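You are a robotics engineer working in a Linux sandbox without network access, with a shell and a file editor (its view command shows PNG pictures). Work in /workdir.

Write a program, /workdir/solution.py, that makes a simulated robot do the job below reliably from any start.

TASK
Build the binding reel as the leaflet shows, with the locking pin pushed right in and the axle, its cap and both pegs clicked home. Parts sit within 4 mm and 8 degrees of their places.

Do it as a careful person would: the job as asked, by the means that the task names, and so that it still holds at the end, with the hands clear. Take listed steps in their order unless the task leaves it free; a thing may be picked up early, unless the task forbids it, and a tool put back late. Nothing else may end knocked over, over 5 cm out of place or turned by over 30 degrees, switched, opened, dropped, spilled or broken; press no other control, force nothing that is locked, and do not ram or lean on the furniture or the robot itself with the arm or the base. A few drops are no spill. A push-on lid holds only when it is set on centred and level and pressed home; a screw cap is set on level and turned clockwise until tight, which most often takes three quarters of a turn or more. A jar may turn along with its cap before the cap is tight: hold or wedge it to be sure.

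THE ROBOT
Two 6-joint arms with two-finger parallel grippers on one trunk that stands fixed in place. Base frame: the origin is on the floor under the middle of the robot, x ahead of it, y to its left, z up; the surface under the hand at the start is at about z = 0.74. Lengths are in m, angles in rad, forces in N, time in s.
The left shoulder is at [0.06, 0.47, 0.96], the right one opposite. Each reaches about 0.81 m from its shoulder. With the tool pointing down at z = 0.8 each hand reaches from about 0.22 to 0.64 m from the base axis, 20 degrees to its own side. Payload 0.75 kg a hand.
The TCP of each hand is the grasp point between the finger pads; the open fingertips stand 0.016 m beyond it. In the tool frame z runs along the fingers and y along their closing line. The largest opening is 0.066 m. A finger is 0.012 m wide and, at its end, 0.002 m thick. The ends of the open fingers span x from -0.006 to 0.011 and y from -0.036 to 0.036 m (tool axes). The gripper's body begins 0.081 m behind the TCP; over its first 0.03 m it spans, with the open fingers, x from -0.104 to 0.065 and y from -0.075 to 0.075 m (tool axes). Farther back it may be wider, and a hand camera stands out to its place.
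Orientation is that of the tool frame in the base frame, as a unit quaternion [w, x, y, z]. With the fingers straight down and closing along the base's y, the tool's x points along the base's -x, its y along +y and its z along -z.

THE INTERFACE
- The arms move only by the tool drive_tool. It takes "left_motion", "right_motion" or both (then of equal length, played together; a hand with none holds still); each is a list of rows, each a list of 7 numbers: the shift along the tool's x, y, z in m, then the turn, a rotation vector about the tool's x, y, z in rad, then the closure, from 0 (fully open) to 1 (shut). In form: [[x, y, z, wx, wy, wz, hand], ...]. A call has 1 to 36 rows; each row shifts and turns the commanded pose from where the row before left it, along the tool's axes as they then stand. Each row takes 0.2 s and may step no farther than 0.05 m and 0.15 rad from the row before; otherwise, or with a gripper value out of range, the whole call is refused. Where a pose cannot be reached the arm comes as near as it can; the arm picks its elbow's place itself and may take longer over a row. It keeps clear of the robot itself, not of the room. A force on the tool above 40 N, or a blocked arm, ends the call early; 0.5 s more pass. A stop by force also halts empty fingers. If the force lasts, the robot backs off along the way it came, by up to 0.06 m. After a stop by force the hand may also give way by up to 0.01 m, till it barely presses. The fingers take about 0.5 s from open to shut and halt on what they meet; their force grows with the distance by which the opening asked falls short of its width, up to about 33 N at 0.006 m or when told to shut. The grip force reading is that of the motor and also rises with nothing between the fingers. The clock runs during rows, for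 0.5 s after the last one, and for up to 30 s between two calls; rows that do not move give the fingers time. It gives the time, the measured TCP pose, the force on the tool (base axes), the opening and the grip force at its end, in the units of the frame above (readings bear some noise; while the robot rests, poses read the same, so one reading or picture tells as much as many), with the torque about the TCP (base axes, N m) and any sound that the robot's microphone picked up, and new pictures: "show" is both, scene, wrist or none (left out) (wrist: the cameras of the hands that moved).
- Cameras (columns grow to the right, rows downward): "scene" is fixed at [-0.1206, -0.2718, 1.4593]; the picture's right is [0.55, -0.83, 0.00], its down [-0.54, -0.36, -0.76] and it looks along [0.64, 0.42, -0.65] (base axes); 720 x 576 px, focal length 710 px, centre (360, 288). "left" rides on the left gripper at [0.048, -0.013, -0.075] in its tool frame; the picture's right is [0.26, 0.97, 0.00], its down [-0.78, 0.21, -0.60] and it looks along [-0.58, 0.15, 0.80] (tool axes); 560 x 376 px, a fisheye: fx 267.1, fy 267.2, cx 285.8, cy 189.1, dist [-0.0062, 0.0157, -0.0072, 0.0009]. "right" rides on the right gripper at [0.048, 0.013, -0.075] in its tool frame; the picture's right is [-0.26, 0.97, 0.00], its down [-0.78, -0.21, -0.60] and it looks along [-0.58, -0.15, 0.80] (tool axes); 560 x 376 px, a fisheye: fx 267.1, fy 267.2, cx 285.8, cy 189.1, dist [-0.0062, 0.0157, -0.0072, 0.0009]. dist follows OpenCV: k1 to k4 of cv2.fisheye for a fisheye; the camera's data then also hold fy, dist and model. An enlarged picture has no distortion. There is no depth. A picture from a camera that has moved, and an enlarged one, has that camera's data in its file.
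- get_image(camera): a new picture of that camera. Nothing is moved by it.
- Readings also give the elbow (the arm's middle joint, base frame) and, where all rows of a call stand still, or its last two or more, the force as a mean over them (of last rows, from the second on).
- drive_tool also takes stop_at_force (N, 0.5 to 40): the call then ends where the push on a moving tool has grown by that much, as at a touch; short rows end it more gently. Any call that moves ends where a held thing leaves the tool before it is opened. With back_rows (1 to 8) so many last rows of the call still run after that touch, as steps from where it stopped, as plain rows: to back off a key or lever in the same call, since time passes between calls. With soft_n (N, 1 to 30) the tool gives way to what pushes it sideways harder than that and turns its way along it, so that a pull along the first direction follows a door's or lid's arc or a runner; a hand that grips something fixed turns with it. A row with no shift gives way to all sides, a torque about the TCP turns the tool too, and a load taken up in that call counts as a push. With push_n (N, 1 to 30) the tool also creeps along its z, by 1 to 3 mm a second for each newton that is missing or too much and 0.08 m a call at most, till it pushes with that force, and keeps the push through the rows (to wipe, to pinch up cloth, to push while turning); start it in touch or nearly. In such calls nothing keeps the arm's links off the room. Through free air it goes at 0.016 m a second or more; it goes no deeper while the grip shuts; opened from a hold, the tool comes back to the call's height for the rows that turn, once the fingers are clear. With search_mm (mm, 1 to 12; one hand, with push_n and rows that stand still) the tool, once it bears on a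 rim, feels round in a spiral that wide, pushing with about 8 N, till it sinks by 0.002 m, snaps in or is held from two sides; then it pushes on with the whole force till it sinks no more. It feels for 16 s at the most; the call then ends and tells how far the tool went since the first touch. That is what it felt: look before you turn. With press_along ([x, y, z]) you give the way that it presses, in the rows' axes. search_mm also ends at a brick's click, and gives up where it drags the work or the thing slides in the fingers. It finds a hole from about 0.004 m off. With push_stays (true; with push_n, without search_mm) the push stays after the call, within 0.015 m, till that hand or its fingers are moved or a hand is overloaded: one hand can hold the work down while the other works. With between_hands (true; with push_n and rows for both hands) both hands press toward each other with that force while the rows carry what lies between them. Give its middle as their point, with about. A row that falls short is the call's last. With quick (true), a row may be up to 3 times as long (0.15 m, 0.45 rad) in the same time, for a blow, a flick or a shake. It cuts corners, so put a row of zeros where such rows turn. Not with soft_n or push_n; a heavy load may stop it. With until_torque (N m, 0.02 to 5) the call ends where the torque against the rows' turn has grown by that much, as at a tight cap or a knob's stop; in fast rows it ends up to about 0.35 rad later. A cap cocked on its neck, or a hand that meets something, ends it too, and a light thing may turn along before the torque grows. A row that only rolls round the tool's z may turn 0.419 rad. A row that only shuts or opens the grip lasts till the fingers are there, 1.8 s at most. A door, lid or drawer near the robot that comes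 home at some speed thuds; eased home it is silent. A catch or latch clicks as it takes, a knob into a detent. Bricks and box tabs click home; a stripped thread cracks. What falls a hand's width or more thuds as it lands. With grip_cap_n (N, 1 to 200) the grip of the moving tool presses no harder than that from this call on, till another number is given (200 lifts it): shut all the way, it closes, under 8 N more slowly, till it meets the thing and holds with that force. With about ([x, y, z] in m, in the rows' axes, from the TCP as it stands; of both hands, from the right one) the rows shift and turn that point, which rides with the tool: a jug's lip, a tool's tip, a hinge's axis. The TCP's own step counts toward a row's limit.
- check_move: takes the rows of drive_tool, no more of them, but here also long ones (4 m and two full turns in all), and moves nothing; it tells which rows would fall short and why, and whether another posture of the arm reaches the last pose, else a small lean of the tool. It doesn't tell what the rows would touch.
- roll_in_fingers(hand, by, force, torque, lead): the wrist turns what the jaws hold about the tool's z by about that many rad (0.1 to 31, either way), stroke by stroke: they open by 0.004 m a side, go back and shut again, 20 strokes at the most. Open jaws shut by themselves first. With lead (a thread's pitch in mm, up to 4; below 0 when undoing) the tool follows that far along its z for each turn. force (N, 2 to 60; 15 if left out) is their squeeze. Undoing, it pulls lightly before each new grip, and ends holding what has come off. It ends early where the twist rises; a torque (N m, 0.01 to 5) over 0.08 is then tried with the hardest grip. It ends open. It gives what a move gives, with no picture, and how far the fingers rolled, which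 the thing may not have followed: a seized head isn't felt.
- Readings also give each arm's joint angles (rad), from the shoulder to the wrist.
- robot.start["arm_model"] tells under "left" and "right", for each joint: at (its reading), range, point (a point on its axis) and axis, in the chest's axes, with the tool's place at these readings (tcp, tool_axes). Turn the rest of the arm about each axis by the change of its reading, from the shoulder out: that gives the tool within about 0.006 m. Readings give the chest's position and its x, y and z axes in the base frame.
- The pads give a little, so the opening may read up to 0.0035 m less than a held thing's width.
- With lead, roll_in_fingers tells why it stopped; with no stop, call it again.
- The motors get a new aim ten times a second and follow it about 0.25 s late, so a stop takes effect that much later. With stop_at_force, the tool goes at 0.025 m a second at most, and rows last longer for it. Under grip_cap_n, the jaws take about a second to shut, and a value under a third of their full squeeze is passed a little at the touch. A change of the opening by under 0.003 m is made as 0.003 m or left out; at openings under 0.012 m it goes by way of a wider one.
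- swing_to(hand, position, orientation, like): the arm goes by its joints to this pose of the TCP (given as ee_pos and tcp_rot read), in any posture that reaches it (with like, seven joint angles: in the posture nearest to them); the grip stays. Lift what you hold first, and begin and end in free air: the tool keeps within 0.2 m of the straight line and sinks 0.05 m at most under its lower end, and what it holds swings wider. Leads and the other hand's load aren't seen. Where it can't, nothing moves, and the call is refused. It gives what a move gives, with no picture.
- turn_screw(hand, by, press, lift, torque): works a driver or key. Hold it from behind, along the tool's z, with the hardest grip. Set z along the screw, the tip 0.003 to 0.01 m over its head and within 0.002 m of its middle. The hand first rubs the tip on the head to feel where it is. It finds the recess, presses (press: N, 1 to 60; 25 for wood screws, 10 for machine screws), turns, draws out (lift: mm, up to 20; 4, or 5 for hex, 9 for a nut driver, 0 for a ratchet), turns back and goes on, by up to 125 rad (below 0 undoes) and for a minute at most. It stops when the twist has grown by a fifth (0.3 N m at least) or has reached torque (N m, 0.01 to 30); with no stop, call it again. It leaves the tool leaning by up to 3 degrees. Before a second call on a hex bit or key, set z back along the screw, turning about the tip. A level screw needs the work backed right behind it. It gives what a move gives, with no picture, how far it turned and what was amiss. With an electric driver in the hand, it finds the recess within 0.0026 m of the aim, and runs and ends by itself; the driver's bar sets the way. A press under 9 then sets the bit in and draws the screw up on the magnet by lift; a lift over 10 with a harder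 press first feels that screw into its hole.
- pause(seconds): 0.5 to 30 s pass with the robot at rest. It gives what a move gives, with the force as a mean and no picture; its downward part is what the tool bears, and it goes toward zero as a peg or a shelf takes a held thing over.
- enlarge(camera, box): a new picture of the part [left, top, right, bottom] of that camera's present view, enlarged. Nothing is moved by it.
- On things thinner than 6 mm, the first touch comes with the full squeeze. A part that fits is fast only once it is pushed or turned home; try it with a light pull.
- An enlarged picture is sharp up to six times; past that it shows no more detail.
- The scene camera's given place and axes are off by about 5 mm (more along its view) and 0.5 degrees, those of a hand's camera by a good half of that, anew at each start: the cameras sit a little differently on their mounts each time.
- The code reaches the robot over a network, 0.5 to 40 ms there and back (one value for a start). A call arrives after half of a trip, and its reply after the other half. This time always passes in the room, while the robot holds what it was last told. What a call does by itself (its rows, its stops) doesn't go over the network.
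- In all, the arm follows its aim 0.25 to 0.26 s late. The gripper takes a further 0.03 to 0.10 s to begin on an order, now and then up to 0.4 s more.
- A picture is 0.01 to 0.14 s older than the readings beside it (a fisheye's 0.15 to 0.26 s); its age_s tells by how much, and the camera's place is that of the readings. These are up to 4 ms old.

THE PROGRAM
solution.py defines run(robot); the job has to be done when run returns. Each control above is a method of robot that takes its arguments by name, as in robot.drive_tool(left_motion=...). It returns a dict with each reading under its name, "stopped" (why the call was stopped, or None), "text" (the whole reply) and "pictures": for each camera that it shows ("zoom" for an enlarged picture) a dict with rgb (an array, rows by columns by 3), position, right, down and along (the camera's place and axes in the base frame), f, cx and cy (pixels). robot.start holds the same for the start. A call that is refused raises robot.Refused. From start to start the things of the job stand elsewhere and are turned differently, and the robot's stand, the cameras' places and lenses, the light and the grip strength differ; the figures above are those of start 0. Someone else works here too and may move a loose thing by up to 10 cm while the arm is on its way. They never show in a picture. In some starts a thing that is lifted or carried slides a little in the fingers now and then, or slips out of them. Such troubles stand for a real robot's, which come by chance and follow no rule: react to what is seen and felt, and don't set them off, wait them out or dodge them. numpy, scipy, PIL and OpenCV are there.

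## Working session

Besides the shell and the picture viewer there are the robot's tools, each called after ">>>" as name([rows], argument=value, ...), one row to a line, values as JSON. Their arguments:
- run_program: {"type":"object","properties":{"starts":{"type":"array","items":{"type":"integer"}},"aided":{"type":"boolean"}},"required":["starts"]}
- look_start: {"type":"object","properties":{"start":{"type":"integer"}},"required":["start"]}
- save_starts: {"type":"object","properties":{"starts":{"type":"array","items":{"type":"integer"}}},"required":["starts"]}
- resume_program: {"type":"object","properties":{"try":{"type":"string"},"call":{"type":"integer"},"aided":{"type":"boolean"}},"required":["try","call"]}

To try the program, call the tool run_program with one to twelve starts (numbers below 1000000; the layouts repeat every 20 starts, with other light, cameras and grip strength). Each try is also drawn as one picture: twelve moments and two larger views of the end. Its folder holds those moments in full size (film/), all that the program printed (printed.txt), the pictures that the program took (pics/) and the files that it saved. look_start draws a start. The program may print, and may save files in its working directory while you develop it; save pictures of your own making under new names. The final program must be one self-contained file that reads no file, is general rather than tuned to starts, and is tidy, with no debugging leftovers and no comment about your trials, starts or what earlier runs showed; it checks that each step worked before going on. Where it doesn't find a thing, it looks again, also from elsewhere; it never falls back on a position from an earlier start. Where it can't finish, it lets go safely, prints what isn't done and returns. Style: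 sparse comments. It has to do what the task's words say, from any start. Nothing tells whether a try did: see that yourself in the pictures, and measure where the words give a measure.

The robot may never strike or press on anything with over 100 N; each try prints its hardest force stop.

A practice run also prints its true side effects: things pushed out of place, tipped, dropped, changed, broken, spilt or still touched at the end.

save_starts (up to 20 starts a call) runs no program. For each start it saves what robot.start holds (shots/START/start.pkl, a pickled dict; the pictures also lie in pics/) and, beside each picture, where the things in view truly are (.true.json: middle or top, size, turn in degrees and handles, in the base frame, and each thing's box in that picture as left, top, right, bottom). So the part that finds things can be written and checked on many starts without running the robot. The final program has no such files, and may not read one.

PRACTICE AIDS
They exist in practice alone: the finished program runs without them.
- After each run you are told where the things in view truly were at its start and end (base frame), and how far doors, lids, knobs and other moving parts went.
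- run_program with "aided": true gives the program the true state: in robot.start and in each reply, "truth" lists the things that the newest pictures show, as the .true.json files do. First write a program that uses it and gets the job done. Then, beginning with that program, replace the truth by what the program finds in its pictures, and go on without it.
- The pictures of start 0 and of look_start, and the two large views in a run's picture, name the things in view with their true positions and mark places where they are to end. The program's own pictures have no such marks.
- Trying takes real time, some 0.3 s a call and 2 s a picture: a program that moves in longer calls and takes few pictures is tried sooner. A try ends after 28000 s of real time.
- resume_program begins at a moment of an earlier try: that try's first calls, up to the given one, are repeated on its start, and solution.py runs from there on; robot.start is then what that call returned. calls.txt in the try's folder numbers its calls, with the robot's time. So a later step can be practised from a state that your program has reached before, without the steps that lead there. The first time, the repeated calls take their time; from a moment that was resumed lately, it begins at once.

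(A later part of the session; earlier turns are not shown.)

```bash
cd /workdir; awk '/== roll/{f=1} f' runs/047_start153/trace.txt | awk '/== crank disc/{print; exit} {print}' | cut -c1-190 | head -150
```

```text
== roll call 607 t 981.2 real 1927 cpu 213
fetch crank disc from green tray right [ 0.34 -0.05 -0.94]
 #614 r: green tray 0.65/0.46/293 1.9mm 0.3d; green tray 0.73/0.57/308 1.7mm 0.5d; crank disc 0.84/0.78/762 1.7mm 0.4d
  gap 0.0073 off [-0.35 -0.28  0.5   0.22  0.13  0.06]
 #625 r: crank disc 0.83/0.73/629 0.6mm 0.7d
  in hand [-0.78  0.13 -0.39  0.2   0.6  -0.1 ]
place crank disc 0.31 [ 0.06  0.94 -0.34]
 #629 r: base 0.92/0.82/348 3.8mm 1.2d; post 0.95/0.52/31 0.7mm 0.2d; axle 0.81/0.65/47 0.4mm 0.2d; crank disc 0.84/0.75/644 0.2mm 0.5d
 #633 s: base 0.99/0.96/220 0.0mm 0.1d; post -; axle -; crank disc 0.83/0.78/604 0.8mm 0.3d
 #636 r: base 0.92/0.82/335 0.7mm 0.2d; post 0.98/0.98/53 0.5mm 0.3d; axle -; crank disc 0.84/0.82/644 0.6mm 0.2d
 #640 l: base 0.93/0.88/192 0.7mm 0.2d; post 0.77/0.72/83 1.1mm 0.2d; axle 0.69/0.63/21 0.6mm 0.1d; crank disc 0.94/0.86/457 0.5mm 0.4d
 #643 s: base 0.99/0.98/224 0.1mm 0.0d; post -; axle -; crank disc 0.81/0.76/606 0.5mm 0.4d
 #646 r: base 0.93/0.85/332 0.2mm 0.0d; post 0.92/0.90/51 0.2mm 0.2d; axle -; crank disc 0.84/0.82/655 0.3mm 0.2d
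 #651 l: base 0.93/0.88/188 0.3mm 0.1d; post 0.83/0.78/93 0.9mm 0.2d; axle 0.68/0.54/24 0.2mm 0.1d; crank disc 0.89/0.80/427 0.6mm 0.2d
 #654 s: base 0.99/0.97/213 0.1mm 0.0d; post -; axle -; crank disc 0.82/0.77/607 0.4mm 0.2d
 #657 r: base 0.95/0.90/330 0.4mm 0.1d; post 0.95/0.93/49 0.1mm 0.1d; axle -; crank disc 0.84/0.76/647 0.3mm 0.3d
 #661 l: base 0.94/0.89/188 0.1mm 0.1d; post 0.76/0.69/91 0.3mm 0.2d; axle 0.69/0.61/27 0.3mm 0.1d; crank disc 0.89/0.77/430 0.1mm 0.2d
 #664 s: base 0.99/0.98/216 0.1mm 0.0d; post -; axle -; crank disc 0.81/0.78/606 0.4mm 0.3d
 #667 r: base 0.95/0.87/324 0.2mm 0.1d; post 0.95/0.93/49 0.1mm 0.1d; axle -; crank disc 0.84/0.76/645 0.1mm 0.2d
 #671 l: base 0.94/0.88/188 0.1mm 0.1d; post 0.79/0.74/94 0.2mm 0.2d; axle 0.75/0.73/29 0.4mm 0.1d; crank disc 0.90/0.78/444 0.3mm 0.4d
 #674 s: base 0.99/0.98/204 0.1mm 0.0d; post -; axle -; crank disc 0.82/0.78/609 0.4mm 0.4d
 #677 r: base 0.94/0.88/335 0.3mm 0.1d; post 0.98/0.98/50 0.1mm 0.1d; axle -; crank disc 0.83/0.78/644 0.2mm 0.1d
Trying again: the crank disc won't go in.
place crank disc 0.3 [ 0.06  0.93 -0.35]
 #685 r: base 0.94/0.85/387 0.8mm 0.3d; post 0.97/0.96/29 0.5mm 0.1d; axle 0.75/0.60/42 0.2mm 0.1d; crank disc 0.84/0.77/656 0.1mm 0.1d
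 #689 s: base 0.99/0.96/220 0.1mm 0.0d; post -; axle -; crank disc 0.82/0.78/602 0.7mm 0.2d
 #692 r: base 0.94/0.84/324 0.5mm 0.2d; post 0.95/0.92/51 0.2mm 0.1d; axle -; crank disc 0.84/0.80/652 0.3mm 0.2d
 #696 l: base 0.93/0.88/193 0.3mm 0.1d; post 0.73/0.63/88 0.4mm 0.2d; axle 0.68/0.54/24 0.2mm 0.0d; crank disc 0.90/0.76/437 0.5mm 0.2d
 #699 s: base 0.99/0.98/220 0.1mm 0.0d; post -; axle -; crank disc 0.80/0.76/604 0.3mm 0.2d
 #702 r: base 0.94/0.87/330 0.2mm 0.1d; post 0.95/0.93/51 0.2mm 0.1d; axle -; crank disc 0.83/0.81/649 0.2mm 0.1d
 #707 l: base 0.93/0.87/193 0.1mm 0.1d; post 0.74/0.70/91 0.2mm 0.2d; axle 0.62/0.56/21 0.3mm 0.1d; crank disc 0.92/0.82/452 0.3mm 0.2d
 #710 s: base 0.98/0.95/221 0.1mm 0.0d; post -; axle -; crank disc 0.81/0.77/602 0.4mm 0.3d
 #713 r: base 0.92/0.84/332 0.2mm 0.1d; post 0.93/0.92/50 0.2mm 0.1d; axle -; crank disc 0.84/0.80/654 0.2mm 0.1d
 #717 l: base 0.93/0.88/192 0.2mm 0.1d; post 0.77/0.70/94 0.3mm 0.2d; axle 0.79/0.74/26 0.2mm 0.1d; crank disc 0.90/0.79/436 0.3mm 0.3d
 #720 s: base 0.99/0.98/224 0.1mm 0.0d; post -; axle -; crank disc 0.81/0.77/605 0.3mm 0.3d
 #723 r: base 0.94/0.84/315 0.3mm 0.1d; post 0.95/0.93/51 0.2mm 0.1d; axle -; crank disc 0.84/0.79/653 0.1mm 0.2d
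 #727 l: base 0.94/0.88/193 0.1mm 0.1d; post 0.75/0.65/95 0.3mm 0.1d; axle 0.67/0.61/21 0.3mm 0.2d; crank disc 0.91/0.82/448 0.2mm 0.1d
 #730 s: base 0.99/0.98/221 0.1mm 0.0d; post -; axle -; crank disc 0.83/0.79/611 0.3mm 0.2d
 #733 r: base 0.93/0.85/325 0.1mm 0.0d; post 0.97/0.95/51 0.1mm 0.1d; axle -; crank disc 0.83/0.77/647 0.2mm 0.1d
Trying again: the crank disc won't go in.
SEARCH base [0.4  0.2  0.77]
 #742 find s base True 0.97/0.94/236 [403. 204. 767.] 0.62/0.41/191 [403. 204. 766.] true [0.4, 0.209, 0.766] 0
 #746 l: red tray 0.83/0.72/234 2.0mm 0.1d; green tray 0.77/0.70/30 1.0mm 0.1d
 #749 find l base True 0.94/0.88/518 [403. 204. 766.] 0.70/0.53/357 [403. 203. 767.] 0.65/0.32/230 [354. 161. 758.] true [0.4, 0.209, 0.766] 0
 #752 s: base 0.95/0.91/766 0.7mm 0.1d; post 0.90/0.84/122 0.4mm 0.3d; axle 0.58/0.35/28 0.1mm 0.2d; axle 0.55/0.33/26 0.1mm 0.2d; spacer -; plain disc 0.80/0.70/460 1.5mm 0.8d; roll 0.91/0.
place crank disc 0.28 [ 0.06  0.94 -0.35]
 #757 r: base 0.94/0.84/390 2.2mm 0.8d; post 0.93/0.52/47 0.5mm 0.1d; axle 0.78/0.60/44 0.4mm 0.1d; crank disc 0.83/0.76/661 0.2mm 0.1d
 #761 s: base 0.99/0.97/218 0.1mm 0.1d; post -; axle -; crank disc 0.81/0.78/596 0.6mm 0.2d
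 #764 r: base 0.93/0.84/320 0.4mm 0.1d; post 0.97/0.94/62 0.2mm 0.2d; axle -; crank disc 0.84/0.82/655 0.5mm 0.2d
 #768 l: base 0.97/0.93/400 0.3mm 0.2d; post 0.79/0.66/63 0.8mm 0.3d; axle 0.65/0.28/62 0.6mm 0.3d; axle 0.65/0.17/45 1.7mm 0.3d; crank disc 0.81/0.70/648 1.4mm 0.5d
 #771 s: base 0.99/0.98/219 0.0mm 0.0d; post -; axle -; crank disc 0.81/0.75/595 1.2mm 0.5d
 #774 r: base 0.94/0.86/333 0.1mm 0.0d; post 0.96/0.87/63 0.2mm 0.2d; axle -; crank disc 0.85/0.82/662 0.6mm 0.6d
  miss [-2.09  5.33 -1.41] [-0.03  0.11  0.46] 1
  trim 1.7104381113809748
 #787 l: base 0.99/0.94/432 0.3mm 0.0d; post 0.79/0.67/63 0.5mm 0.0d; axle 0.61/0.36/47 0.6mm 0.2d; axle 0.57/0.01/41 0.7mm 0.6d; crank disc 0.75/0.69/470 1.3mm 1.7d
 #790 s: base 0.99/0.98/225 0.0mm 0.0d; post -; axle -; crank disc 0.82/0.77/609 1.1mm 1.5d
 #793 r: base 0.93/0.83/301 0.3mm 0.0d; post 0.96/0.93/60 0.2mm 0.2d; axle -; crank disc 0.82/0.75/647 0.2mm 0.4d
  miss [ 0.1  -0.24 -1.49] [ 0.06 -0.38 -1.27] 1
  press 23.7 0.5 off [-1.03  4.24 25.75] F [-4.62 -0.03  3.1 ] 
  press 20.7 1.5 off [ 0.1   0.31 22.22] F [-5.35 -0.76  4.94] 
  press 17.7 1.5 off [ 1.86  1.59 22.97] F [-5.   -1.37  5.55] 
  press 21.0 2.0 off [ 0.72  1.62 21.11] F [4.15 3.35 1.24] W
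  press 17.7 1.5 off [ 1.04  0.43 20.94] F [-4.37  0.06  3.92] 
  press 18.9 2.0 off [ 1.87  0.03 21.01] F [1.6  1.76 1.74] W
  press 19.0 2.5 off [ 2.02  3.46 21.02] F [5.43 3.26 0.12] W
  press 19.0 3.0 off [ 2.4   1.38 20.68] F [4.27 3.06 0.94] W
 #806 l: base 0.99/0.96/484 0.5mm 0.1d; post 0.61/0.44/41 0.3mm 0.1d; post 0.64/0.46/41 0.6mm 0.3d; axle 0.72/0.40/66 0.3mm 0.1d; crank disc 0.66/0.61/549 0.7mm 2.2d
 #809 s: base 0.99/0.98/199 0.0mm 0.1d; post -; axle -; crank disc 0.83/0.78/591 0.6mm 1.2d
 #812 r: base 0.94/0.86/349 0.6mm 0.2d; post 0.92/0.85/50 0.2mm 0.1d; axle -; crank disc 0.84/0.79/658 0.1mm 0.3d
  miss [0.49 3.37 5.81] [ 0.01 -0.14  0.45] 1
  trim 0.5461373660074741
  press 23.7 0.5 off [-0.17 -2.17 23.17] F [-3.47 -0.99  0.85] 
  press 18.2 1.5 off [-1.88 -1.93 11.94] F [-3.49 -0.52  2.56] 
 #821 r: base 0.91/0.80/251 0.3mm 0.1d; post 0.84/0.66/66 0.4mm 0.4d; axle 0.46/0.15/30 1.3mm 0.2d; axle 0.47/0.16/37 1.1mm 2.4d; axle 0.52/0.33/40 1.6mm 2.6d; crank disc 0.82/0.70/523 0.3mm
  engaged [-2.13 -2.02 12.96]
  press 8.0 1.5 off [-1.84 -1.97  2.97] F [-4.13 -0.73  3.21] 
  press 0.0 1.5 off [-0.28 -1.93 -2.42] F [-4.3  -1.15  4.1 ] 
  press -5.4 3 off [ 2.01 -3.6  -4.9 ] F [-5.75 -1.58  6.3 ] 
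 #830 r: base 0.93/0.85/200 0.5mm 0.2d; post 0.80/0.59/173 1.0mm 0.3d; axle 0.73/0.65/80 1.2mm 0.4d; crank disc 0.83/0.69/581 1.4mm 2.5d
 #833 s: base 0.90/0.69/289 0.7mm 0.2d; post 0.66/0.32/95 0.4mm 0.7d; post 0.65/0.31/95 0.8mm 0.9d; axle 0.64/0.54/77 0.4mm 0.3d; axle 0.65/0.56/79 0.2mm 0.8d; crank disc 0.85/0.83/824 0.7mm
  proud -0.0026372491566534206 [  0.63   0.15  -0.    -1.56  -1.02 -90.2 ] False
  TRUE crank disc age 0 [ 2.53  0.75 -3.  ] tilt 91 base [0.4, 0.209, 0.766] 177.0
== crank disc call 833 t 1277.2 real 2656 cpu 293
```

```bash
cd /workdir; grep -n -i "stop\|Trying\|INJ\|^==" runs/047_start149/trace.txt | cut -c1-230 | head -60; cat exp/inject.py exp/pool_all.py
```

```text
25:== survey call 62 t 159.1 real 398 cpu 61
86:== slid call 152 t 309.6 real 649 cpu 85
111:== post call 205 t 373.8 real 769 cpu 94
149:== pin call 274 t 462.9 real 936 cpu 107
187:== axle call 354 t 597.0 real 1209 cpu 133
216:== spacer call 416 t 691.8 real 1396 cpu 154
250:== plain disc call 487 t 830.6 real 1650 cpu 184
272:== roll call 534 t 891.6 real 1772 cpu 192
280:INJECTED route 14 [0.33 0.05 0.94]
281:Trying again: injected drop.
290:   #585 drive_tool ['stopped in row 5 (right hand): the held thing left the tool; the commanded pose is now the measured one'] stopped in row 5 (right hand): the held thing left the tool; the commanded pose is now the measured
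291:Trying again: the right hand lost its load.
300:   #621 drive_tool ['stopped in row 5 (right hand): the held thing left the tool; the commanded pose is now the measured one'] stopped in row 5 (right hand): the held thing left the tool; the commanded pose is now the measured
301:Trying again: the right hand lost its load.
310:   #657 drive_tool ['stopped in row 5 (right hand): the held thing left the tool; the commanded pose is now the measured one'] stopped in row 5 (right hand): the held thing left the tool; the commanded pose is now the measured
311:Trying again: the right hand lost its load.
349:== crank disc call 759 t 1429.7 real 2900 cpu 420
380:== cap call 827 t 1541.1 real 3114 cpu 452
409:== first peg call 885 t 1626.0 real 3258 cpu 466
416:INJECTED route 11 [0.43 0.35 0.83]
417:Trying again: injected drop.
427:   #930 drive_tool ['stopped in row 2 (left hand): the force on the tool passed its limit at 43 N (the readings are from after the stop); the commanded pose is now the measured one'] stopped in row 2 (left hand): the force on 
428:   #932 drive_tool ['stopped in row 2 (left hand): the force on the tool passed its limit at 44 N (the readings are from after the stop); the commanded pose is now the measured one'] stopped in row 2 (left hand): the force on 
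429:   #934 drive_tool ['stopped in row 1 (left hand): the force on the tool passed its limit at 41 N (the readings are from after the stop); the commanded pose is now the measured one'] stopped in row 1 (left hand): the force on 
431:Trying again: the fingers missed the second peg.
434:   #948 drive_tool ['stopped in row 2 (left hand): the force on the tool passed its limit at 50 N (the readings are from after the stop); the commanded pose is now the measured one'] stopped in row 2 (left hand): the force on 
435:   #949 drive_tool ['stopped in row 2 (left hand): the force on the tool passed its limit at 40 N (the readings are from after the stop); the commanded pose is now the measured one'] stopped in row 2 (left hand): the force on 
436:   #950 drive_tool ['stopped in row 2 (left hand): the force on the tool passed its limit at 40 N (the readings are from after the stop); the commanded pose is now the measured one'] stopped in row 2 (left hand): the force on 
437:   #951 drive_tool ['stopped in row 2 (left hand): the force on the tool passed its limit at 43 N (the readings are from after the stop); the commanded pose is now the measured one'] stopped in row 2 (left hand): the force on 
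438:   #952 drive_tool ['stopped in row 2 (left hand): the force on the tool passed its limit at 43 N (the readings are from after the stop); the commanded pose is now the measured one'] stopped in row 2 (left hand): the force on 
469:== second peg call 1004 t 1833.8 real 3602 cpu 517
511:== bar call 1093 t 1936.6 real 3795 cpu 530
512:== end call 1095 t 1947.7 real 3804 cpu 531

START = int(os.getcwd().split("start")[-1])
RNG = np.random.default_rng(START + 1000)
TO_DROP = list(RNG.choice(POOL, N_DROP, replace=False))
say("drops", [str(n) for n in TO_DROP])
DROP = {}
_attach, _follow = World.attach, Arm.follow
def attach(self, name, parent):
    _attach(self, name, parent)
    if parent in SIDE and name in TO_DROP:
        TO_DROP.remove(name); DROP[parent] = "lift" if RNG.random() < .25 else "route"
def follow(self, path, pace=1.0, tries=4):
    plan = DROP.get(self.hand)
    if plan == "lift" or (plan and len(path) == 20):
        del DROP[self.hand]
        k = int(RNG.integers(1, len(path) - 2)) if len(path) > 3 else len(path) - 1
        _follow(self, path[:max(k, 1)], pace)
        self.closure = float(1 - min(self.gap + .016, .066) / .066)
        self.drive([q + SAG for q in path[k:k + 2]], 4, pace)
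        print("INJECTED", plan, k, self.pose[:3, 3])
        raise Trouble("injected drop")
    return _follow(self, path, pace, tries)
World.attach, Arm.follow = attach, follow

_lose = Job.lose
class Hopeless(Exception): pass
def lose(self, name):
    try: _lose(self, name)
    except Trouble as t:
        if "nowhere" in str(t): raise Hopeless(str(t))
        raise
Job.lose = lose

def _run(robot):
    job, failed = Job(robot), []
    job.survey(); job.slide_base()
    for name in PARTS:
        if PARTS[name].host in failed or (name == "bar" and any("peg" in f for f in failed)) or (name == "pin" and "post" in failed):
            failed.append(name); continue
        try:
            job.mount(name)
        except (Trouble, Hopeless) as t:
            say("GAVE UP", name, t); print("GAVE UP", name, t); failed.append(name)
            job.recover(); job.finish()
    job.finish()
    say("failed", failed)

POOL, N_DROP = list(PARTS), 2
```

```bash
cd /workdir; sed -n 409,470p runs/047_start149/trace.txt | cut -c1-200; cat tmp/v.py; cat tmp/lg.py
```

```text
== first peg call 885 t 1626.0 real 3258 cpu 466
fetch second peg from red tray left [ 0.22  0.6  -0.77]
 #890 l: red tray 0.70/0.48/124 1.0mm 0.3d; second peg 0.89/0.81/316 2.5mm 0.1d
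  gap 0.0126 off [-0.48 -0.72 -0.1   0.38  0.2   0.01]
 #899 l: second peg 0.89/0.83/350 1.5mm 1.1d
  in hand [ 0.42 -0.12  1.45 -0.06 -0.98 -0.04]
place second peg 0.76 [ 0.04 -0.64 -0.77]
INJECTED route 11 [0.43 0.35 0.83]
Trying again: injected drop.
SEARCH second peg [0.43 0.34 0.82]
 #907 find s second peg True 0.65/0.59/37 [379. 387. 746.] 0.63/0.56/37 [378. 387. 747.] 0.64/0.51/37 [373. 392. 752.] true [0.385, 0.388, 0.747] 90
 #911 l: base 0.93/0.53/47 0.8mm 0.2d; red tray 0.89/0.65/243 4.3mm 0.6d; green tray -
 #914 find l second peg True 0.82/0.66/253 [380. 387. 748.] 0.67/0.35/220 [381. 387. 747.] true [0.385, 0.388, 0.747] 90
fetch second peg from None left [ 0.57 -0.29 -0.77]
 #920 l: second peg 0.82/0.65/372 1.1mm 0.8d
  replan
fetch second peg from None left [ 0.64 -0.02 -0.77]
 #926 l: second peg 0.79/0.62/375 1.3mm 0.6d
   #930 drive_tool ['stopped in row 2 (left hand): the force on the tool passed its limit at 43 N (the readings are from after the stop); the commanded pose is now the measured one'] stopped in row 2 
   #932 drive_tool ['stopped in row 2 (left hand): the force on the tool passed its limit at 44 N (the readings are from after the stop); the commanded pose is now the measured one'] stopped in row 2 
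   #934 drive_tool ['stopped in row 1 (left hand): the force on the tool passed its limit at 41 N (the readings are from after the stop); the commanded pose is now the measured one'] stopped in row 1 
  gap 0.0246 off [ 1.23  1.27 -3.18 -0.6   0.18 -0.23]
Trying again: the fingers missed the second peg.
fetch second peg from None left [ 0.63 -0.02 -0.77]
 #945 l: second peg 0.81/0.63/373 2.8mm 1.0d
   #948 drive_tool ['stopped in row 2 (left hand): the force on the tool passed its limit at 50 N (the readings are from after the stop); the commanded pose is now the measured one'] stopped in row 2 
   #949 drive_tool ['stopped in row 2 (left hand): the force on the tool passed its limit at 40 N (the readings are from after the stop); the commanded pose is now the measured one'] stopped in row 2 
   #950 drive_tool ['stopped in row 2 (left hand): the force on the tool passed its limit at 40 N (the readings are from after the stop); the commanded pose is now the measured one'] stopped in row 2 
   #951 drive_tool ['stopped in row 2 (left hand): the force on the tool passed its limit at 43 N (the readings are from after the stop); the commanded pose is now the measured one'] stopped in row 2 
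   #952 drive_tool ['stopped in row 2 (left hand): the force on the tool passed its limit at 43 N (the readings are from after the stop); the commanded pose is now the measured one'] stopped in row 2 
  gap 0.0126 off [ 2.9  -0.08 -4.35  0.67  0.82  0.22]
 #957 l: second peg 0.70/0.65/263 4.6mm 3.2d
  in hand [-2.12  1.99 -7.7   2.41 -1.32 -0.07]
place second peg 0.9 [ 0.14 -0.76 -0.63]
 #962 l: base 0.89/0.86/282 0.7mm 0.3d; second peg 0.75/0.62/409 0.9mm 0.4d
 #966 s: base 0.96/0.84/119 0.1mm 0.0d; second peg -
 #969 l: base 0.89/0.87/326 0.3mm 0.1d; second peg 0.76/0.63/383 0.6mm 0.2d
 #973 r: base 0.98/0.94/245 1.6mm 0.2d; second peg 0.88/0.73/196 1.3mm 0.8d
 #976 s: base 0.96/0.84/116 0.1mm 0.0d; second peg -
 #979 l: base 0.91/0.88/328 0.3mm 0.1d; second peg 0.73/0.60/376 0.7mm 0.2d
  miss [-0.3   1.51  1.49] [-0.11  0.03  0.38] 2
  trim 0.5688810963187021
  press 10.0 0.5 off [0.02 0.75 9.8 ] F [-0.01 -1.3   3.7 ] 
  press 4.8 1.5 off [0.02 1.57 5.67] F [-0.83 -1.18  7.6 ] 
  press 4.0 1.5 off [-0.11  1.48  4.86] F [-1.2  -1.02  8.4 ] 
 #986 l: base 0.91/0.86/307 0.3mm 0.2d; second peg 0.79/0.66/389 1.9mm 2.1d
  engaged [0.02 0.21 5.78]
  press 0.8 1.5 off [3.15 1.34 4.49] F [-0.78  0.75 12.2 ] 
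  press 0.0 1.5 off [2.76 0.86 3.72] F [ 0.18 -0.84 12.2 ] 
  press 1.7 2.0 off [0.63 0.61 3.42] F [2.75 1.66 4.  ] W
  press 1.4 2.5 off [-0.11  0.89  3.42] F [3.02 1.77 1.8 ] W
  press 1.4 3.0 off [-0.18  0.65  2.54] F [ 3.58  4.14 -0.3 ] W
  press -0.5 3 off [0.76 1.   2.08] F [-1.38 -1.71 11.6 ] 
  press 0.6 4 off [0.45 0.73 2.02] F [1.85 0.3  6.8 ] 
   #994 drive_tool ['heard: snap'] 
  press 0.5 7 off [-0.45  0.42 -1.42] F [2.38 1.06 8.4 ] 
 #1001 l: base 0.97/0.96/278 0.2mm 0.1d; second peg 0.91/0.85/384 2.3mm 0.9d
 #1004 s: base 0.97/0.81/104 0.2mm 0.0d; second peg -
  proud 1.4936396088975832 [-0.02 -0.36  1.49  0.8  -0.31 -0.  ] True
  TRUE second peg age 0 [-0.25 -0.18  1.  ] tilt 1 base [0.384, 0.199, 0.766] -177.0
== second peg call 1004 t 1833.8 real 3602 cpu 517
fetch bar from None left [ 0.1   0.64 -0.77]
# usage: v.py run size look[:pic] ...   overlays of the estimates after each look -> tmp/a.png
exec(open('/workdir/tmp/lib.py').read())
def mk(cls,d): o=cls.__new__(cls); o.__dict__.update(d); return o
def load_look(run,n,after=True):
    d=sorted(glob.glob(f'/workdir/runs/{run}*'))[0]+'/looks/%04d'%n
    cam,w,pics=pickle.load(open(d+'.pkl','rb'))
    if after and os.path.exists(d+'.after'): w=pickle.load(open(d+'.after','rb'))
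    out=[]
    for p in pics:
        p=mk(Picture,p); p.rgb=(cv2.imdecode(p.rgb,1)[...,::-1] if p.rgb.dtype==np.uint8 else p.rgb).astype(np.float32); p.tone=np.log(p.rgb+25); out.append(p)
    return cam,mk(World,w),out
def shown(cam,W,pic,raw=False,hands=False):
    if raw: return np.clip(pic.rgb,0,255).astype(np.uint8)[...,::-1].copy()
    V=inv(W.pose(cam+' camera')); B={n:(s,V@T) for n,(s,T) in W.bodies().items()}
    return draw(pic,[v for n,v in B.items() if 'arm' not in n and (hands or n not in SIDE)],others=[v for n,v in B.items() if 'arm' in n or (n in SIDE and not hands)])
if __name__=='__main__':
    run,size=sys.argv[1],int(sys.argv[2]); ims=[]
    for a in sys.argv[3:]:
        raw='r' in a; hands='h' in a; before='b' in a; a=a.strip('rhb'); n,_,i=a.partition(':')
        cam,W,pics=load_look(run,int(n),not before)
        for k in ([int(i)] if i else range(len(pics))):
            k=min(k,len(pics)-1); im=shown(cam,W,pics[k],raw,hands)
            if not raw and size<500:
                r=shown(cam,W,pics[k],True); m=cv2.dilate((im!=r).any(2).astype(np.uint8),np.ones((2,2)))>0
                g=(im[...,1]==255)&(im[...,0]==0); g=cv2.dilate(g.astype(np.uint8),np.ones((2,2)))>0
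                r[m]=(255,0,255); r[g]=(0,255,0); im=r
            cv2.putText(im,f'{n} {cam}',(5,25),0,.8,(255,255,0),2); ims.append(im)
    mont(ims,1400//size,'/workdir/tmp/a.png',size)
# usage: lg.py run from to [hand]
exec(open('/workdir/tmp/lib.py').read())
L=pickle.load(open(sorted(glob.glob(f'/workdir/runs/{sys.argv[1]}*'))[0]+'/log.pkl','rb'))
for n,name,kw,r in L:
    if int(sys.argv[2])<=n<=int(sys.argv[3]) and 't' in r and name=='drive_tool':
        h=sys.argv[4] if len(sys.argv)>4 else 'left' if 'left_motion' in kw else 'right'
        rows=np.array(kw.get('left_motion') or kw.get('right_motion'))
        print(n,r['t'],'L' if 'left_motion' in kw else 'R',len(rows),'c%.2f'%rows[-1,6],np.array(r[h+'_ee_pos'])*1000,'F',r[h+'_contact_force'],'M',r[h+'_moment'],'gap',r[h+'_finger_gap'],*(['q',np.delete(r[h+'_joint angles'],2)] if os.environ.get('Q') else []),(r['stopped'] or '')[30:70], 'SNAP'*('snap' in r['text']),'THUD'*('thud' in r['text']))
```

```bash
cd /workdir; rm -f tmp/a.png; python3 tmp/v.py 047_start149 460 914 926 945; python3 tmp/lg.py 047_start149 926 957 | cut -c1-200
```

```text
927 1729.9 L 5 c0.61 [353.4 382.5 756.2] F [-1.2, 0.8, 2.6] M [0.01, 0.1, -0.02] gap 0.0256   
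928 1730.8 L 2 c0.61 [353.8 382.3 755.7] F [-13.4, 2.6, 16.9] M [-0.16, 0.09, -0.1] gap 0.0252   
929 1731.8 L 2 c0.61 [353.9 382.3 755.4] F [-18.7, 4.1, 24.2] M [-0.2, 0.21, -0.18] gap 0.0248   
930 1732.8 L 2 c0.61 [353.7 382.1 755.6] F [-6.7, 2.9, 12.0] M [-0.11, 0.31, -0.16] gap 0.0252 the force on the tool passed its limit a  
931 1733.8 L 2 c0.61 [353.9 382.3 755.4] F [-20.0, 6.1, 26.8] M [-0.22, 0.25, -0.21] gap 0.0248   
932 1734.8 L 2 c0.61 [353.7 382.  755.7] F [-6.3, 2.7, 11.6] M [-0.11, 0.24, -0.15] gap 0.025 the force on the tool passed its limit a  
933 1735.7 L 2 c0.61 [353.9 382.  755.4] F [-20.4, 6.5, 26.9] M [-0.2, 0.21, -0.19] gap 0.0246   
934 1736.6 L 3 c1.00 [354.5 382.8 756.5] F [-0.8, 0.0, 1.0] M [-0.01, 0.03, -0.01] gap 0.0246 the force on the tool passed its limit a  
935 1738.0 L 3 c0.45 [355.  383.9 757. ] F [-5.1, 3.3, 9.2] M [-0.1, 0.02, -0.06] gap 0.0357   
936 1738.9 L 2 c0.45 [355.1 382.7 757.1] F [0.6, -0.1, -0.1] M [0.03, 0.02, 0.05] gap 0.0367   
937 1740.9 L 7 c0.45 [328.2 379.6 787.6] F [1.5, -0.4, -3.5] M [0.0, -0.13, -0.03] gap 0.0367   
938 1741.9 R 2 c0.47 [ 305.5 -518.2 1040. ] F [2.8, -1.2, 1.4] M [-0.02, 0.03, -0.01] gap 0.0349   
939 1742.8 R 2 c0.47 [ 305.5 -518.2 1039.7] F [1.2, 0.6, 2.3] M [-0.02, 0.0, -0.02] gap 0.0349   
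940 1749.8 L 3 c0.61 [325.4 379.1 787.1] F [-0.1, -1.3, -3.7] M [0.02, -0.1, 0.09] gap 0.0256   
941 1754.6 R 21 c0.47 [ 304.7 -518.5 1037.6] F [-2.2, 1.0, -1.6] M [0.01, -0.07, 0.0] gap 0.0349   
942 1759.5 L 21 c0.61 [326.1 382.1 787.7] F [-1.1, -1.0, -0.8] M [-0.02, 0.05, 0.05] gap 0.0256   
946 1763.0 L 7 c0.61 [352.9 378.9 755.9] F [-10.8, 2.8, 13.1] M [-0.1, 0.2, -0.1] gap 0.0252   
947 1764.0 L 2 c0.61 [353.1 378.7 755.7] F [-20.9, 4.3, 27.3] M [-0.26, 0.22, -0.21] gap 0.0248   
948 1764.9 L 2 c0.61 [353.  378.2 755.9] F [-7.2, 3.2, 13.5] M [-0.13, 0.27, -0.17] gap 0.025 the force on the tool passed its limit a  
949 1766.1 L 2 c0.61 [353.  378.4 755.9] F [-6.4, 1.8, 12.3] M [-0.11, 0.25, -0.15] gap 0.025 the force on the tool passed its limit a  
950 1767.3 L 2 c0.61 [353.  378.4 755.9] F [-5.9, 3.0, 12.0] M [-0.14, 0.24, -0.18] gap 0.025 the force on the tool passed its limit a  
951 1768.4 L 2 c0.61 [353.  378.4 755.9] F [-5.7, 1.8, 12.1] M [-0.13, 0.25, -0.13] gap 0.025 the force on the tool passed its limit a  
952 1769.5 L 2 c0.61 [353.1 378.5 755.8] F [-5.7, 1.6, 12.6] M [-0.15, 0.28, -0.13] gap 0.025 the force on the tool passed its limit a  
953 1770.9 L 3 c1.00 [353.5 379.  756.1] F [-0.1, -0.6, -0.8] M [-0.02, 0.05, -0.03] gap 0.0126   
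954 1773.0 L 7 c1.00 [356.4 377.2 809.2] F [1.7, -1.1, -2.9] M [0.05, -0.12, 0.0] gap 0.0126   
```

View /workdir/tmp/a.png

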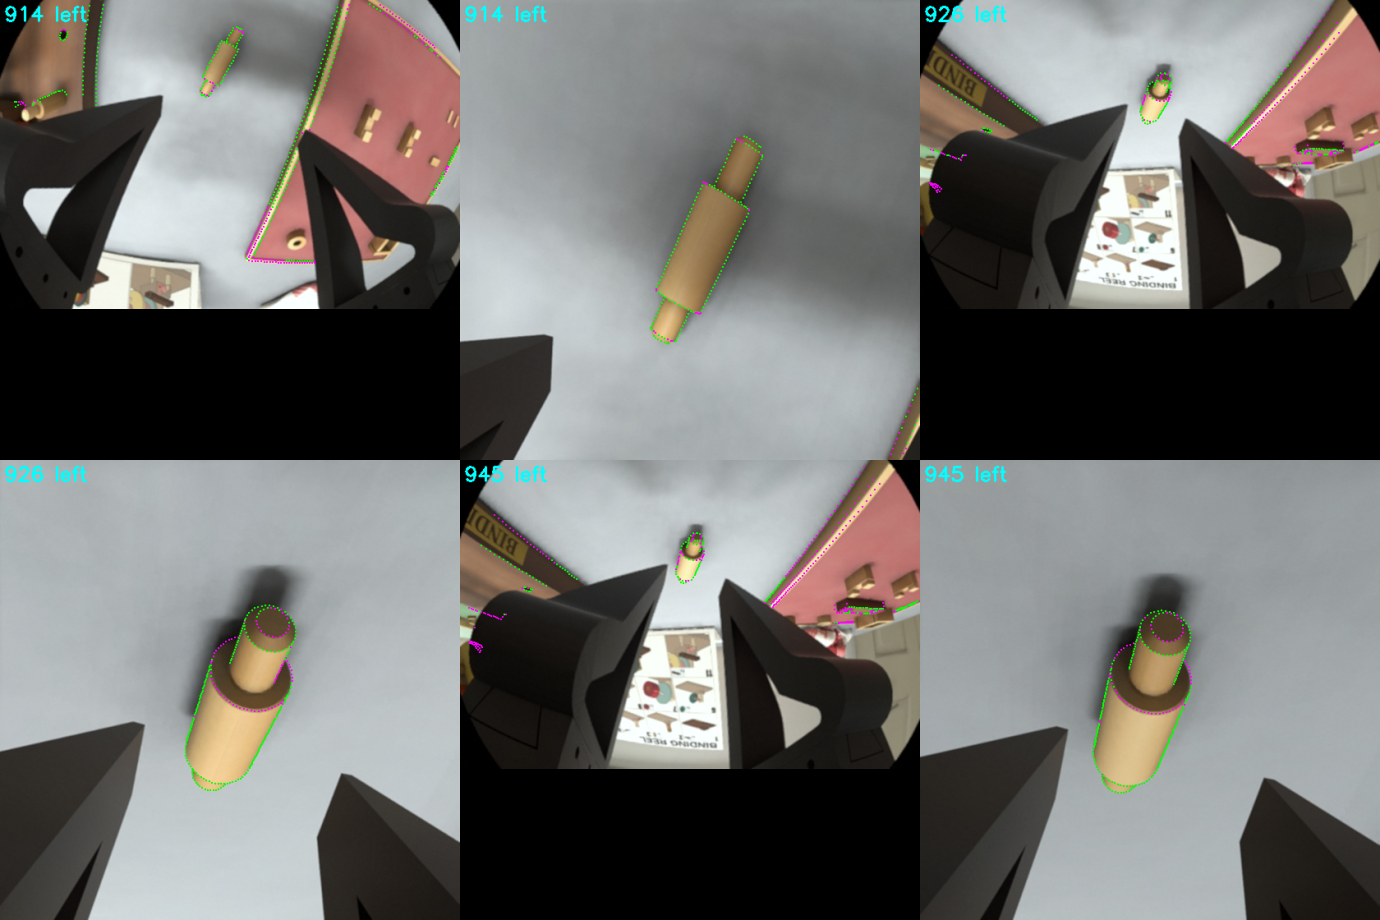

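```bash
cd /workdir; sed -n 280,330p runs/047_start149/trace.txt | cut -c1-180; python3 tmp/lg.py 047_start149 570 586 right | cut -c1-200
```

```text
INJECTED route 14 [0.33 0.05 0.94]
Trying again: injected drop.
SEARCH crank disc [0.31 0.1  0.9 ]
 #557 find s crank disc False true [0.326, 0.007, 0.757] 161
 #561 find l crank disc True 0.72/0.57/155 [320.   5. 755.] 0.71/0.58/153 [320.   5. 755.] 0.71/0.57/156 [320.   5. 756.] true [0.326, 0.007, 0.757] 161
 #567 r: base 0.97/0.00/89 0.5mm 0.2d; red tray -; green tray 0.79/0.60/126 0.5mm 0.2d
 #570 find r crank disc True 0.90/0.84/635 [320.   4. 758.] 0.90/0.85/638 [320.   4. 758.] 0.90/0.85/640 [320.   4. 758.] true [0.326, 0.007, 0.757] 161
fetch crank disc from None right [ 0.15 -0.26 -0.96]
 #575 r: crank disc 0.92/0.86/720 0.9mm 0.6d
  gap 0.0489 off [-0.62  1.12 -0.53 -0.04  0.12  0.71]
   #585 drive_tool ['stopped in row 5 (right hand): the held thing left the tool; the commanded pose is now the measured one'] stopped in row 5 (right hand): the held thing left th
Trying again: the right hand lost its load.
SEARCH crank disc [0.31 0.02 0.81]
 #592 find s crank disc False true [0.328, 0.009, 0.757] 161
 #596 find r crank disc True 0.83/0.73/200 [322.   7. 758.] 0.82/0.71/200 [322.   7. 758.] 0.82/0.71/201 [322.   7. 758.] true [0.328, 0.009, 0.757] 161
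 #599 r: base -; red tray -; green tray 0.61/0.48/200 1.3mm 0.2d; green tray 0.64/0.55/208 1.5mm 0.2d
 #602 find r crank disc True 0.90/0.85/660 [322.   6. 757.] 0.90/0.85/660 [322.   6. 757.] 0.89/0.84/653 [322.   6. 757.] true [0.328, 0.009, 0.757] 161
fetch crank disc from None right [ 0.21 -0.21 -0.95]
 #608 r: crank disc 0.93/0.88/722 1.1mm 0.5d
  gap 0.0487 off [-0.79  0.53 -1.06 -0.04  0.05  0.62]
   #621 drive_tool ['stopped in row 5 (right hand): the held thing left the tool; the commanded pose is now the measured one'] stopped in row 5 (right hand): the held thing left th
Trying again: the right hand lost its load.
SEARCH crank disc [0.31 0.01 0.81]
 #627 find s crank disc False true [0.33, 0.01, 0.757] 161
 #631 find r crank disc True 0.84/0.73/200 [324.   8. 758.] 0.83/0.72/198 [324.   8. 758.] 0.84/0.73/199 [324.   8. 758.] true [0.33, 0.01, 0.757] 161
 #634 r: base -; red tray -; green tray 0.71/0.66/226 0.7mm 0.2d
 #637 find r crank disc True 0.89/0.85/651 [323.   8. 757.] 0.89/0.84/650 [323.   8. 757.] 0.89/0.85/649 [323.   8. 757.] true [0.33, 0.01, 0.757] 161
fetch crank disc from None right [ 0.32 -0.07 -0.94]
 #643 r: crank disc 0.88/0.82/643 1.3mm 0.4d
  gap 0.0487 off [-0.42 -0.98 -0.71  0.2  -0.06 -0.1 ]
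   #657 drive_tool ['stopped in row 5 (right hand): the held thing left the tool; the commanded pose is now the measured one'] stopped in row 5 (right hand): the held thing left th
Trying again: the right hand lost its load.
SEARCH crank disc [0.31 0.01 0.81]
 #663 find s crank disc False true [0.323, -0.011, 0.757] 161
 #667 find r crank disc True 0.80/0.69/194 [317. -13. 757.] 0.79/0.69/193 [317. -13. 757.] 0.80/0.70/194 [317. -13. 757.] true [0.323, -0.011, 0.757] 161
 #670 r: base -; red tray -; green tray 0.81/0.71/198 1.1mm 0.2d
 #673 find r crank disc True 0.90/0.84/678 [316. -13. 757.] 0.90/0.84/680 [316. -13. 757.] 0.90/0.85/679 [316. -13. 757.] true [0.323, -0.011, 0.757] 161
fetch crank disc from None left [-0.17 -0.36 -0.92]
 #679 l: crank disc 0.79/0.73/589 2.6mm 0.3d
  gap 0.0496 off [-0.81  0.86  0.89 -0.01 -0.18  0.97]
 #688 l: crank disc 0.78/0.57/465 2.8mm 1.5d
  in hand [0.82 1.04 1.33 1.15 0.87 0.33]
place crank disc 0 False
fetch crank disc from left right [ 0.69  0.21 -0.69]
 #696 l: crank disc 0.81/0.62/474 1.0mm 1.3d
 #699 r: crank disc 0.79/0.66/685 2.9mm 8.3d
  gap 0.0071 off [ 1.26 -0.37  0.62  0.02  0.74  0.66]
 #709 r: crank disc 0.82/0.78/724 2.1mm 11.6d
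  in hand [ -0.7    1.37   0.02  -0.06   0.11 -10.26]
place crank disc 0.28 [-0.04  0.86 -0.5 ]
 #715 r: base 0.92/0.85/373 0.5mm 0.1d; post 0.66/0.00/18 0.4mm 0.2d; axle 0.73/0.57/46 0.4mm 0.2d; crank disc 0.70/0.64/638 0.4mm 3.6d
571 1010.7 R 3 c0.11 [285.8  23.8 838.6] F [-0.5, -0.4, -0.1] M [0.0, 0.03, -0.02] gap 0.059   
572 1015.6 R 21 c0.11 [287.8  14.7 839.4] F [-2.0, -7.5, 0.0] M [0.03, -0.08, 0.04] gap 0.059   
576 1019.0 R 6 c0.11 [299.1  -0.9 792.5] F [0.6, 1.4, 0.2] M [-0.05, 0.07, -0.06] gap 0.059   
577 1020.0 R 2 c0.11 [296.4  -0.3 791.1] F [-0.4, -2.0, 1.2] M [0.03, -0.03, 0.0] gap 0.059   
578 1021.0 R 2 c0.11 [296.1  -0.4 791. ] F [-0.9, -2.4, 1.2] M [0.05, -0.03, 0.06] gap 0.059   
579 1021.9 R 2 c0.11 [296.1  -0.3 791. ] F [0.3, 1.1, 0.1] M [-0.08, -0.01, 0.0] gap 0.059   
580 1022.9 R 2 c0.11 [296.   -0.5 791.5] F [-2.1, -4.7, 0.7] M [0.04, -0.03, 0.04] gap 0.059   
581 1023.8 R 2 c0.11 [296.1   1.  791.2] F [1.0, 2.2, -0.5] M [-0.06, 0.07, -0.03] gap 0.059   
582 1024.8 R 2 c0.11 [296.4  -0.5 790.2] F [1.6, 3.4, 0.8] M [-0.05, 0.05, -0.03] gap 0.059   
583 1026.2 R 4 c0.11 [294.4   0.6 784.7] F [-0.3, -5.6, 7.8] M [-0.11, -0.15, -0.08] gap 0.0588   
584 1027.5 R 3 c1.00 [294.2   1.2 785.6] F [-1.4, -7.1, 7.4] M [0.06, -0.19, -0.06] gap 0.0489   
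585 1029.1 R 8 c1.00 [293.8   0.1 816.2] F [-1.0, -0.6, -2.1] M [0.1, -0.07, 0.07] gap 0.0  the held thing left the tool; the comma  
586 1030.0 L 2 c0.00 [293.5  -0.3 816.6] F [-1.1, -3.2, 0.3] M [0.08, -0.03, 0.03] gap 0.0   
```

```bash
cd /workdir; grep -n "INJ" runs/047_start151/trace.txt; awk '/== roll/{f=1} f' runs/047_start151/trace.txt | cut -c1-180 | head -64
```

```text
287:INJECTED route 3 [ 0.42 -0.11  0.91]
368:INJECTED route 15 [0.43 0.27 0.84]
== roll call 539 t 855.6 real 1787 cpu 203
fetch crank disc from green tray right [ 0.17 -0.02 -0.98]
 #545 r: green tray 0.66/0.57/250 3.8mm 0.4d; crank disc 0.82/0.77/716 0.9mm 0.3d
  gap 0.0069 off [-0.34 -0.06 -0.12  0.19  0.37  0.27]
 #553 r: crank disc 0.78/0.65/669 0.7mm 0.7d
  in hand [-0.43  0.15 -0.24  0.05  0.43  0.11]
place crank disc 0.38 [ 0.06  0.64 -0.77]
INJECTED route 3 [ 0.42 -0.11  0.91]
Trying again: injected drop.
SEARCH crank disc [ 0.43 -0.12  0.86]
 #561 find s crank disc True 0.86/0.78/142 [ 405. -216.  757.] 0.85/0.76/139 [ 402. -216.  767.] 0.73/0.63/131 [ 396. -223.  766.] true [0.401, -0.222, 0.752] 166
 #565 r: base 0.92/0.78/82 1.2mm 0.1d; red tray -; green tray 0.64/0.58/186 2.6mm 0.6d; green tray 0.65/0.62/191 2.8mm 0.4d
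 #568 find r crank disc True 0.82/0.75/489 [ 400. -221.  754.] 0.81/0.74/490 [ 400. -221.  754.] 0.81/0.74/489 [ 400. -221.  754.] true [0.401, -0.222, 0.752] 166
fetch crank disc from None right [-0.19  0.31 -0.93]
 #573 r: crank disc 0.88/0.84/697 2.2mm 0.5d
  gap 0.0488 off [ 0.76  1.03 -0.53 -0.09  0.19  0.95]
   #582 drive_tool ['stopped in row 5 (right hand): the held thing left the tool; the commanded pose is now the measured one'] stopped in row 5 (right hand): the held thing left th
Trying again: the right hand lost its load.
SEARCH crank disc [ 0.41 -0.24  0.81]
 #588 find s crank disc True 0.92/0.90/139 [ 385. -240.  754.] 0.92/0.91/135 [ 385. -239.  754.] 0.91/0.90/129 [ 385. -240.  754.] true [0.386, -0.239, 0.752] 158
 #592 r: base 0.88/0.80/86 1.2mm 0.1d; red tray -; green tray 0.63/0.49/203 1.9mm 0.4d; green tray 0.70/0.62/224 2.2mm 0.3d
 #595 find r crank disc True 0.63/0.49/588 [ 375. -241.  778.] 0.62/0.48/580 [ 375. -241.  778.] 0.60/0.50/573 [ 396. -234.  779.] true [0.386, -0.239, 0.752] 158
fetch crank disc from None right [ 0.44 -0.21 -0.87]
 #600 r: crank disc 0.68/0.64/539 1.4mm 0.9d
  gap 0.0 off [ 0.26 -0.1   0.83  0.15  0.35  0.11]
Trying again: the fingers missed the crank disc.
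fetch crank disc from None right [ 0.44 -0.21 -0.87]
 #612 r: crank disc 0.67/0.64/529 0.6mm 1.4d
  gap 0.0 off [-0.39 -0.34  0.32  0.84  0.45 -0.05]
Trying again: the fingers missed the crank disc.
fetch crank disc from None right [ 0.45 -0.2  -0.87]
 #625 r: crank disc 0.68/0.65/538 0.7mm 2.9d
  gap 0.0 off [-0.13 -0.5  -0.18  0.55  0.23 -0.26]
Trying again: the fingers missed the crank disc.
fetch crank disc from None right [ 0.43 -0.21 -0.88]
 #637 r: crank disc 0.69/0.65/537 0.4mm 2.6d
  gap 0.0 off [-0.37 -0.74  0.48  0.38  0.13  0.01]
Trying again: the fingers missed the crank disc.
fetch crank disc from None right [ 0.45 -0.2  -0.87]
 #649 r: crank disc 0.68/0.65/532 0.3mm 1.1d
  gap 0.0 off [-1.02 -0.12  0.61 -0.24  0.07 -0.1 ]
Trying again: the fingers missed the crank disc.
fetch crank disc from None right [ 0.45 -0.2  -0.87]
 #661 r: crank disc 0.68/0.65/536 0.2mm 0.4d
  gap 0.0 off [0.32 0.31 1.09 0.17 0.29 0.05]
Trying again: the fingers missed the crank disc.
fetch crank disc from None right [ 0.45 -0.2  -0.87]
 #675 r: crank disc 0.69/0.65/536 0.2mm 0.2d
  gap 0.0 off [-0.73 -0.95  0.74  0.15  0.41 -0.37]
Trying again: the fingers missed the crank disc.
fetch crank disc from None right [ 0.45 -0.2  -0.87]
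 #687 r: crank disc 0.68/0.65/535 0.3mm 0.5d
  gap 0.0 off [-0.26 -0.82  0.6   0.08  0.25  0.04]
Trying again: the fingers missed the crank disc.
fetch crank disc from None right [ 0.45 -0.19 -0.87]
 #699 r: crank disc 0.69/0.66/545 0.3mm 1.5d
  gap 0.0 off [-0.42 -0.86  0.18  0.1   0.72 -0.04]
Trying again: the fingers missed the crank disc.
fetch crank disc from None right [ 0.45 -0.2  -0.87]
 #716 r: crank disc 0.69/0.66/545 0.1mm 4.5d
  gap 0.0 off [ 0.37 -0.09 -0.2  -0.04  0.57  0.23]
Trying again: the fingers missed the crank disc.
fetch crank disc from None right [ 0.42 -0.21 -0.88]
 #729 r: crank disc 0.68/0.64/532 0.3mm 0.2d
```

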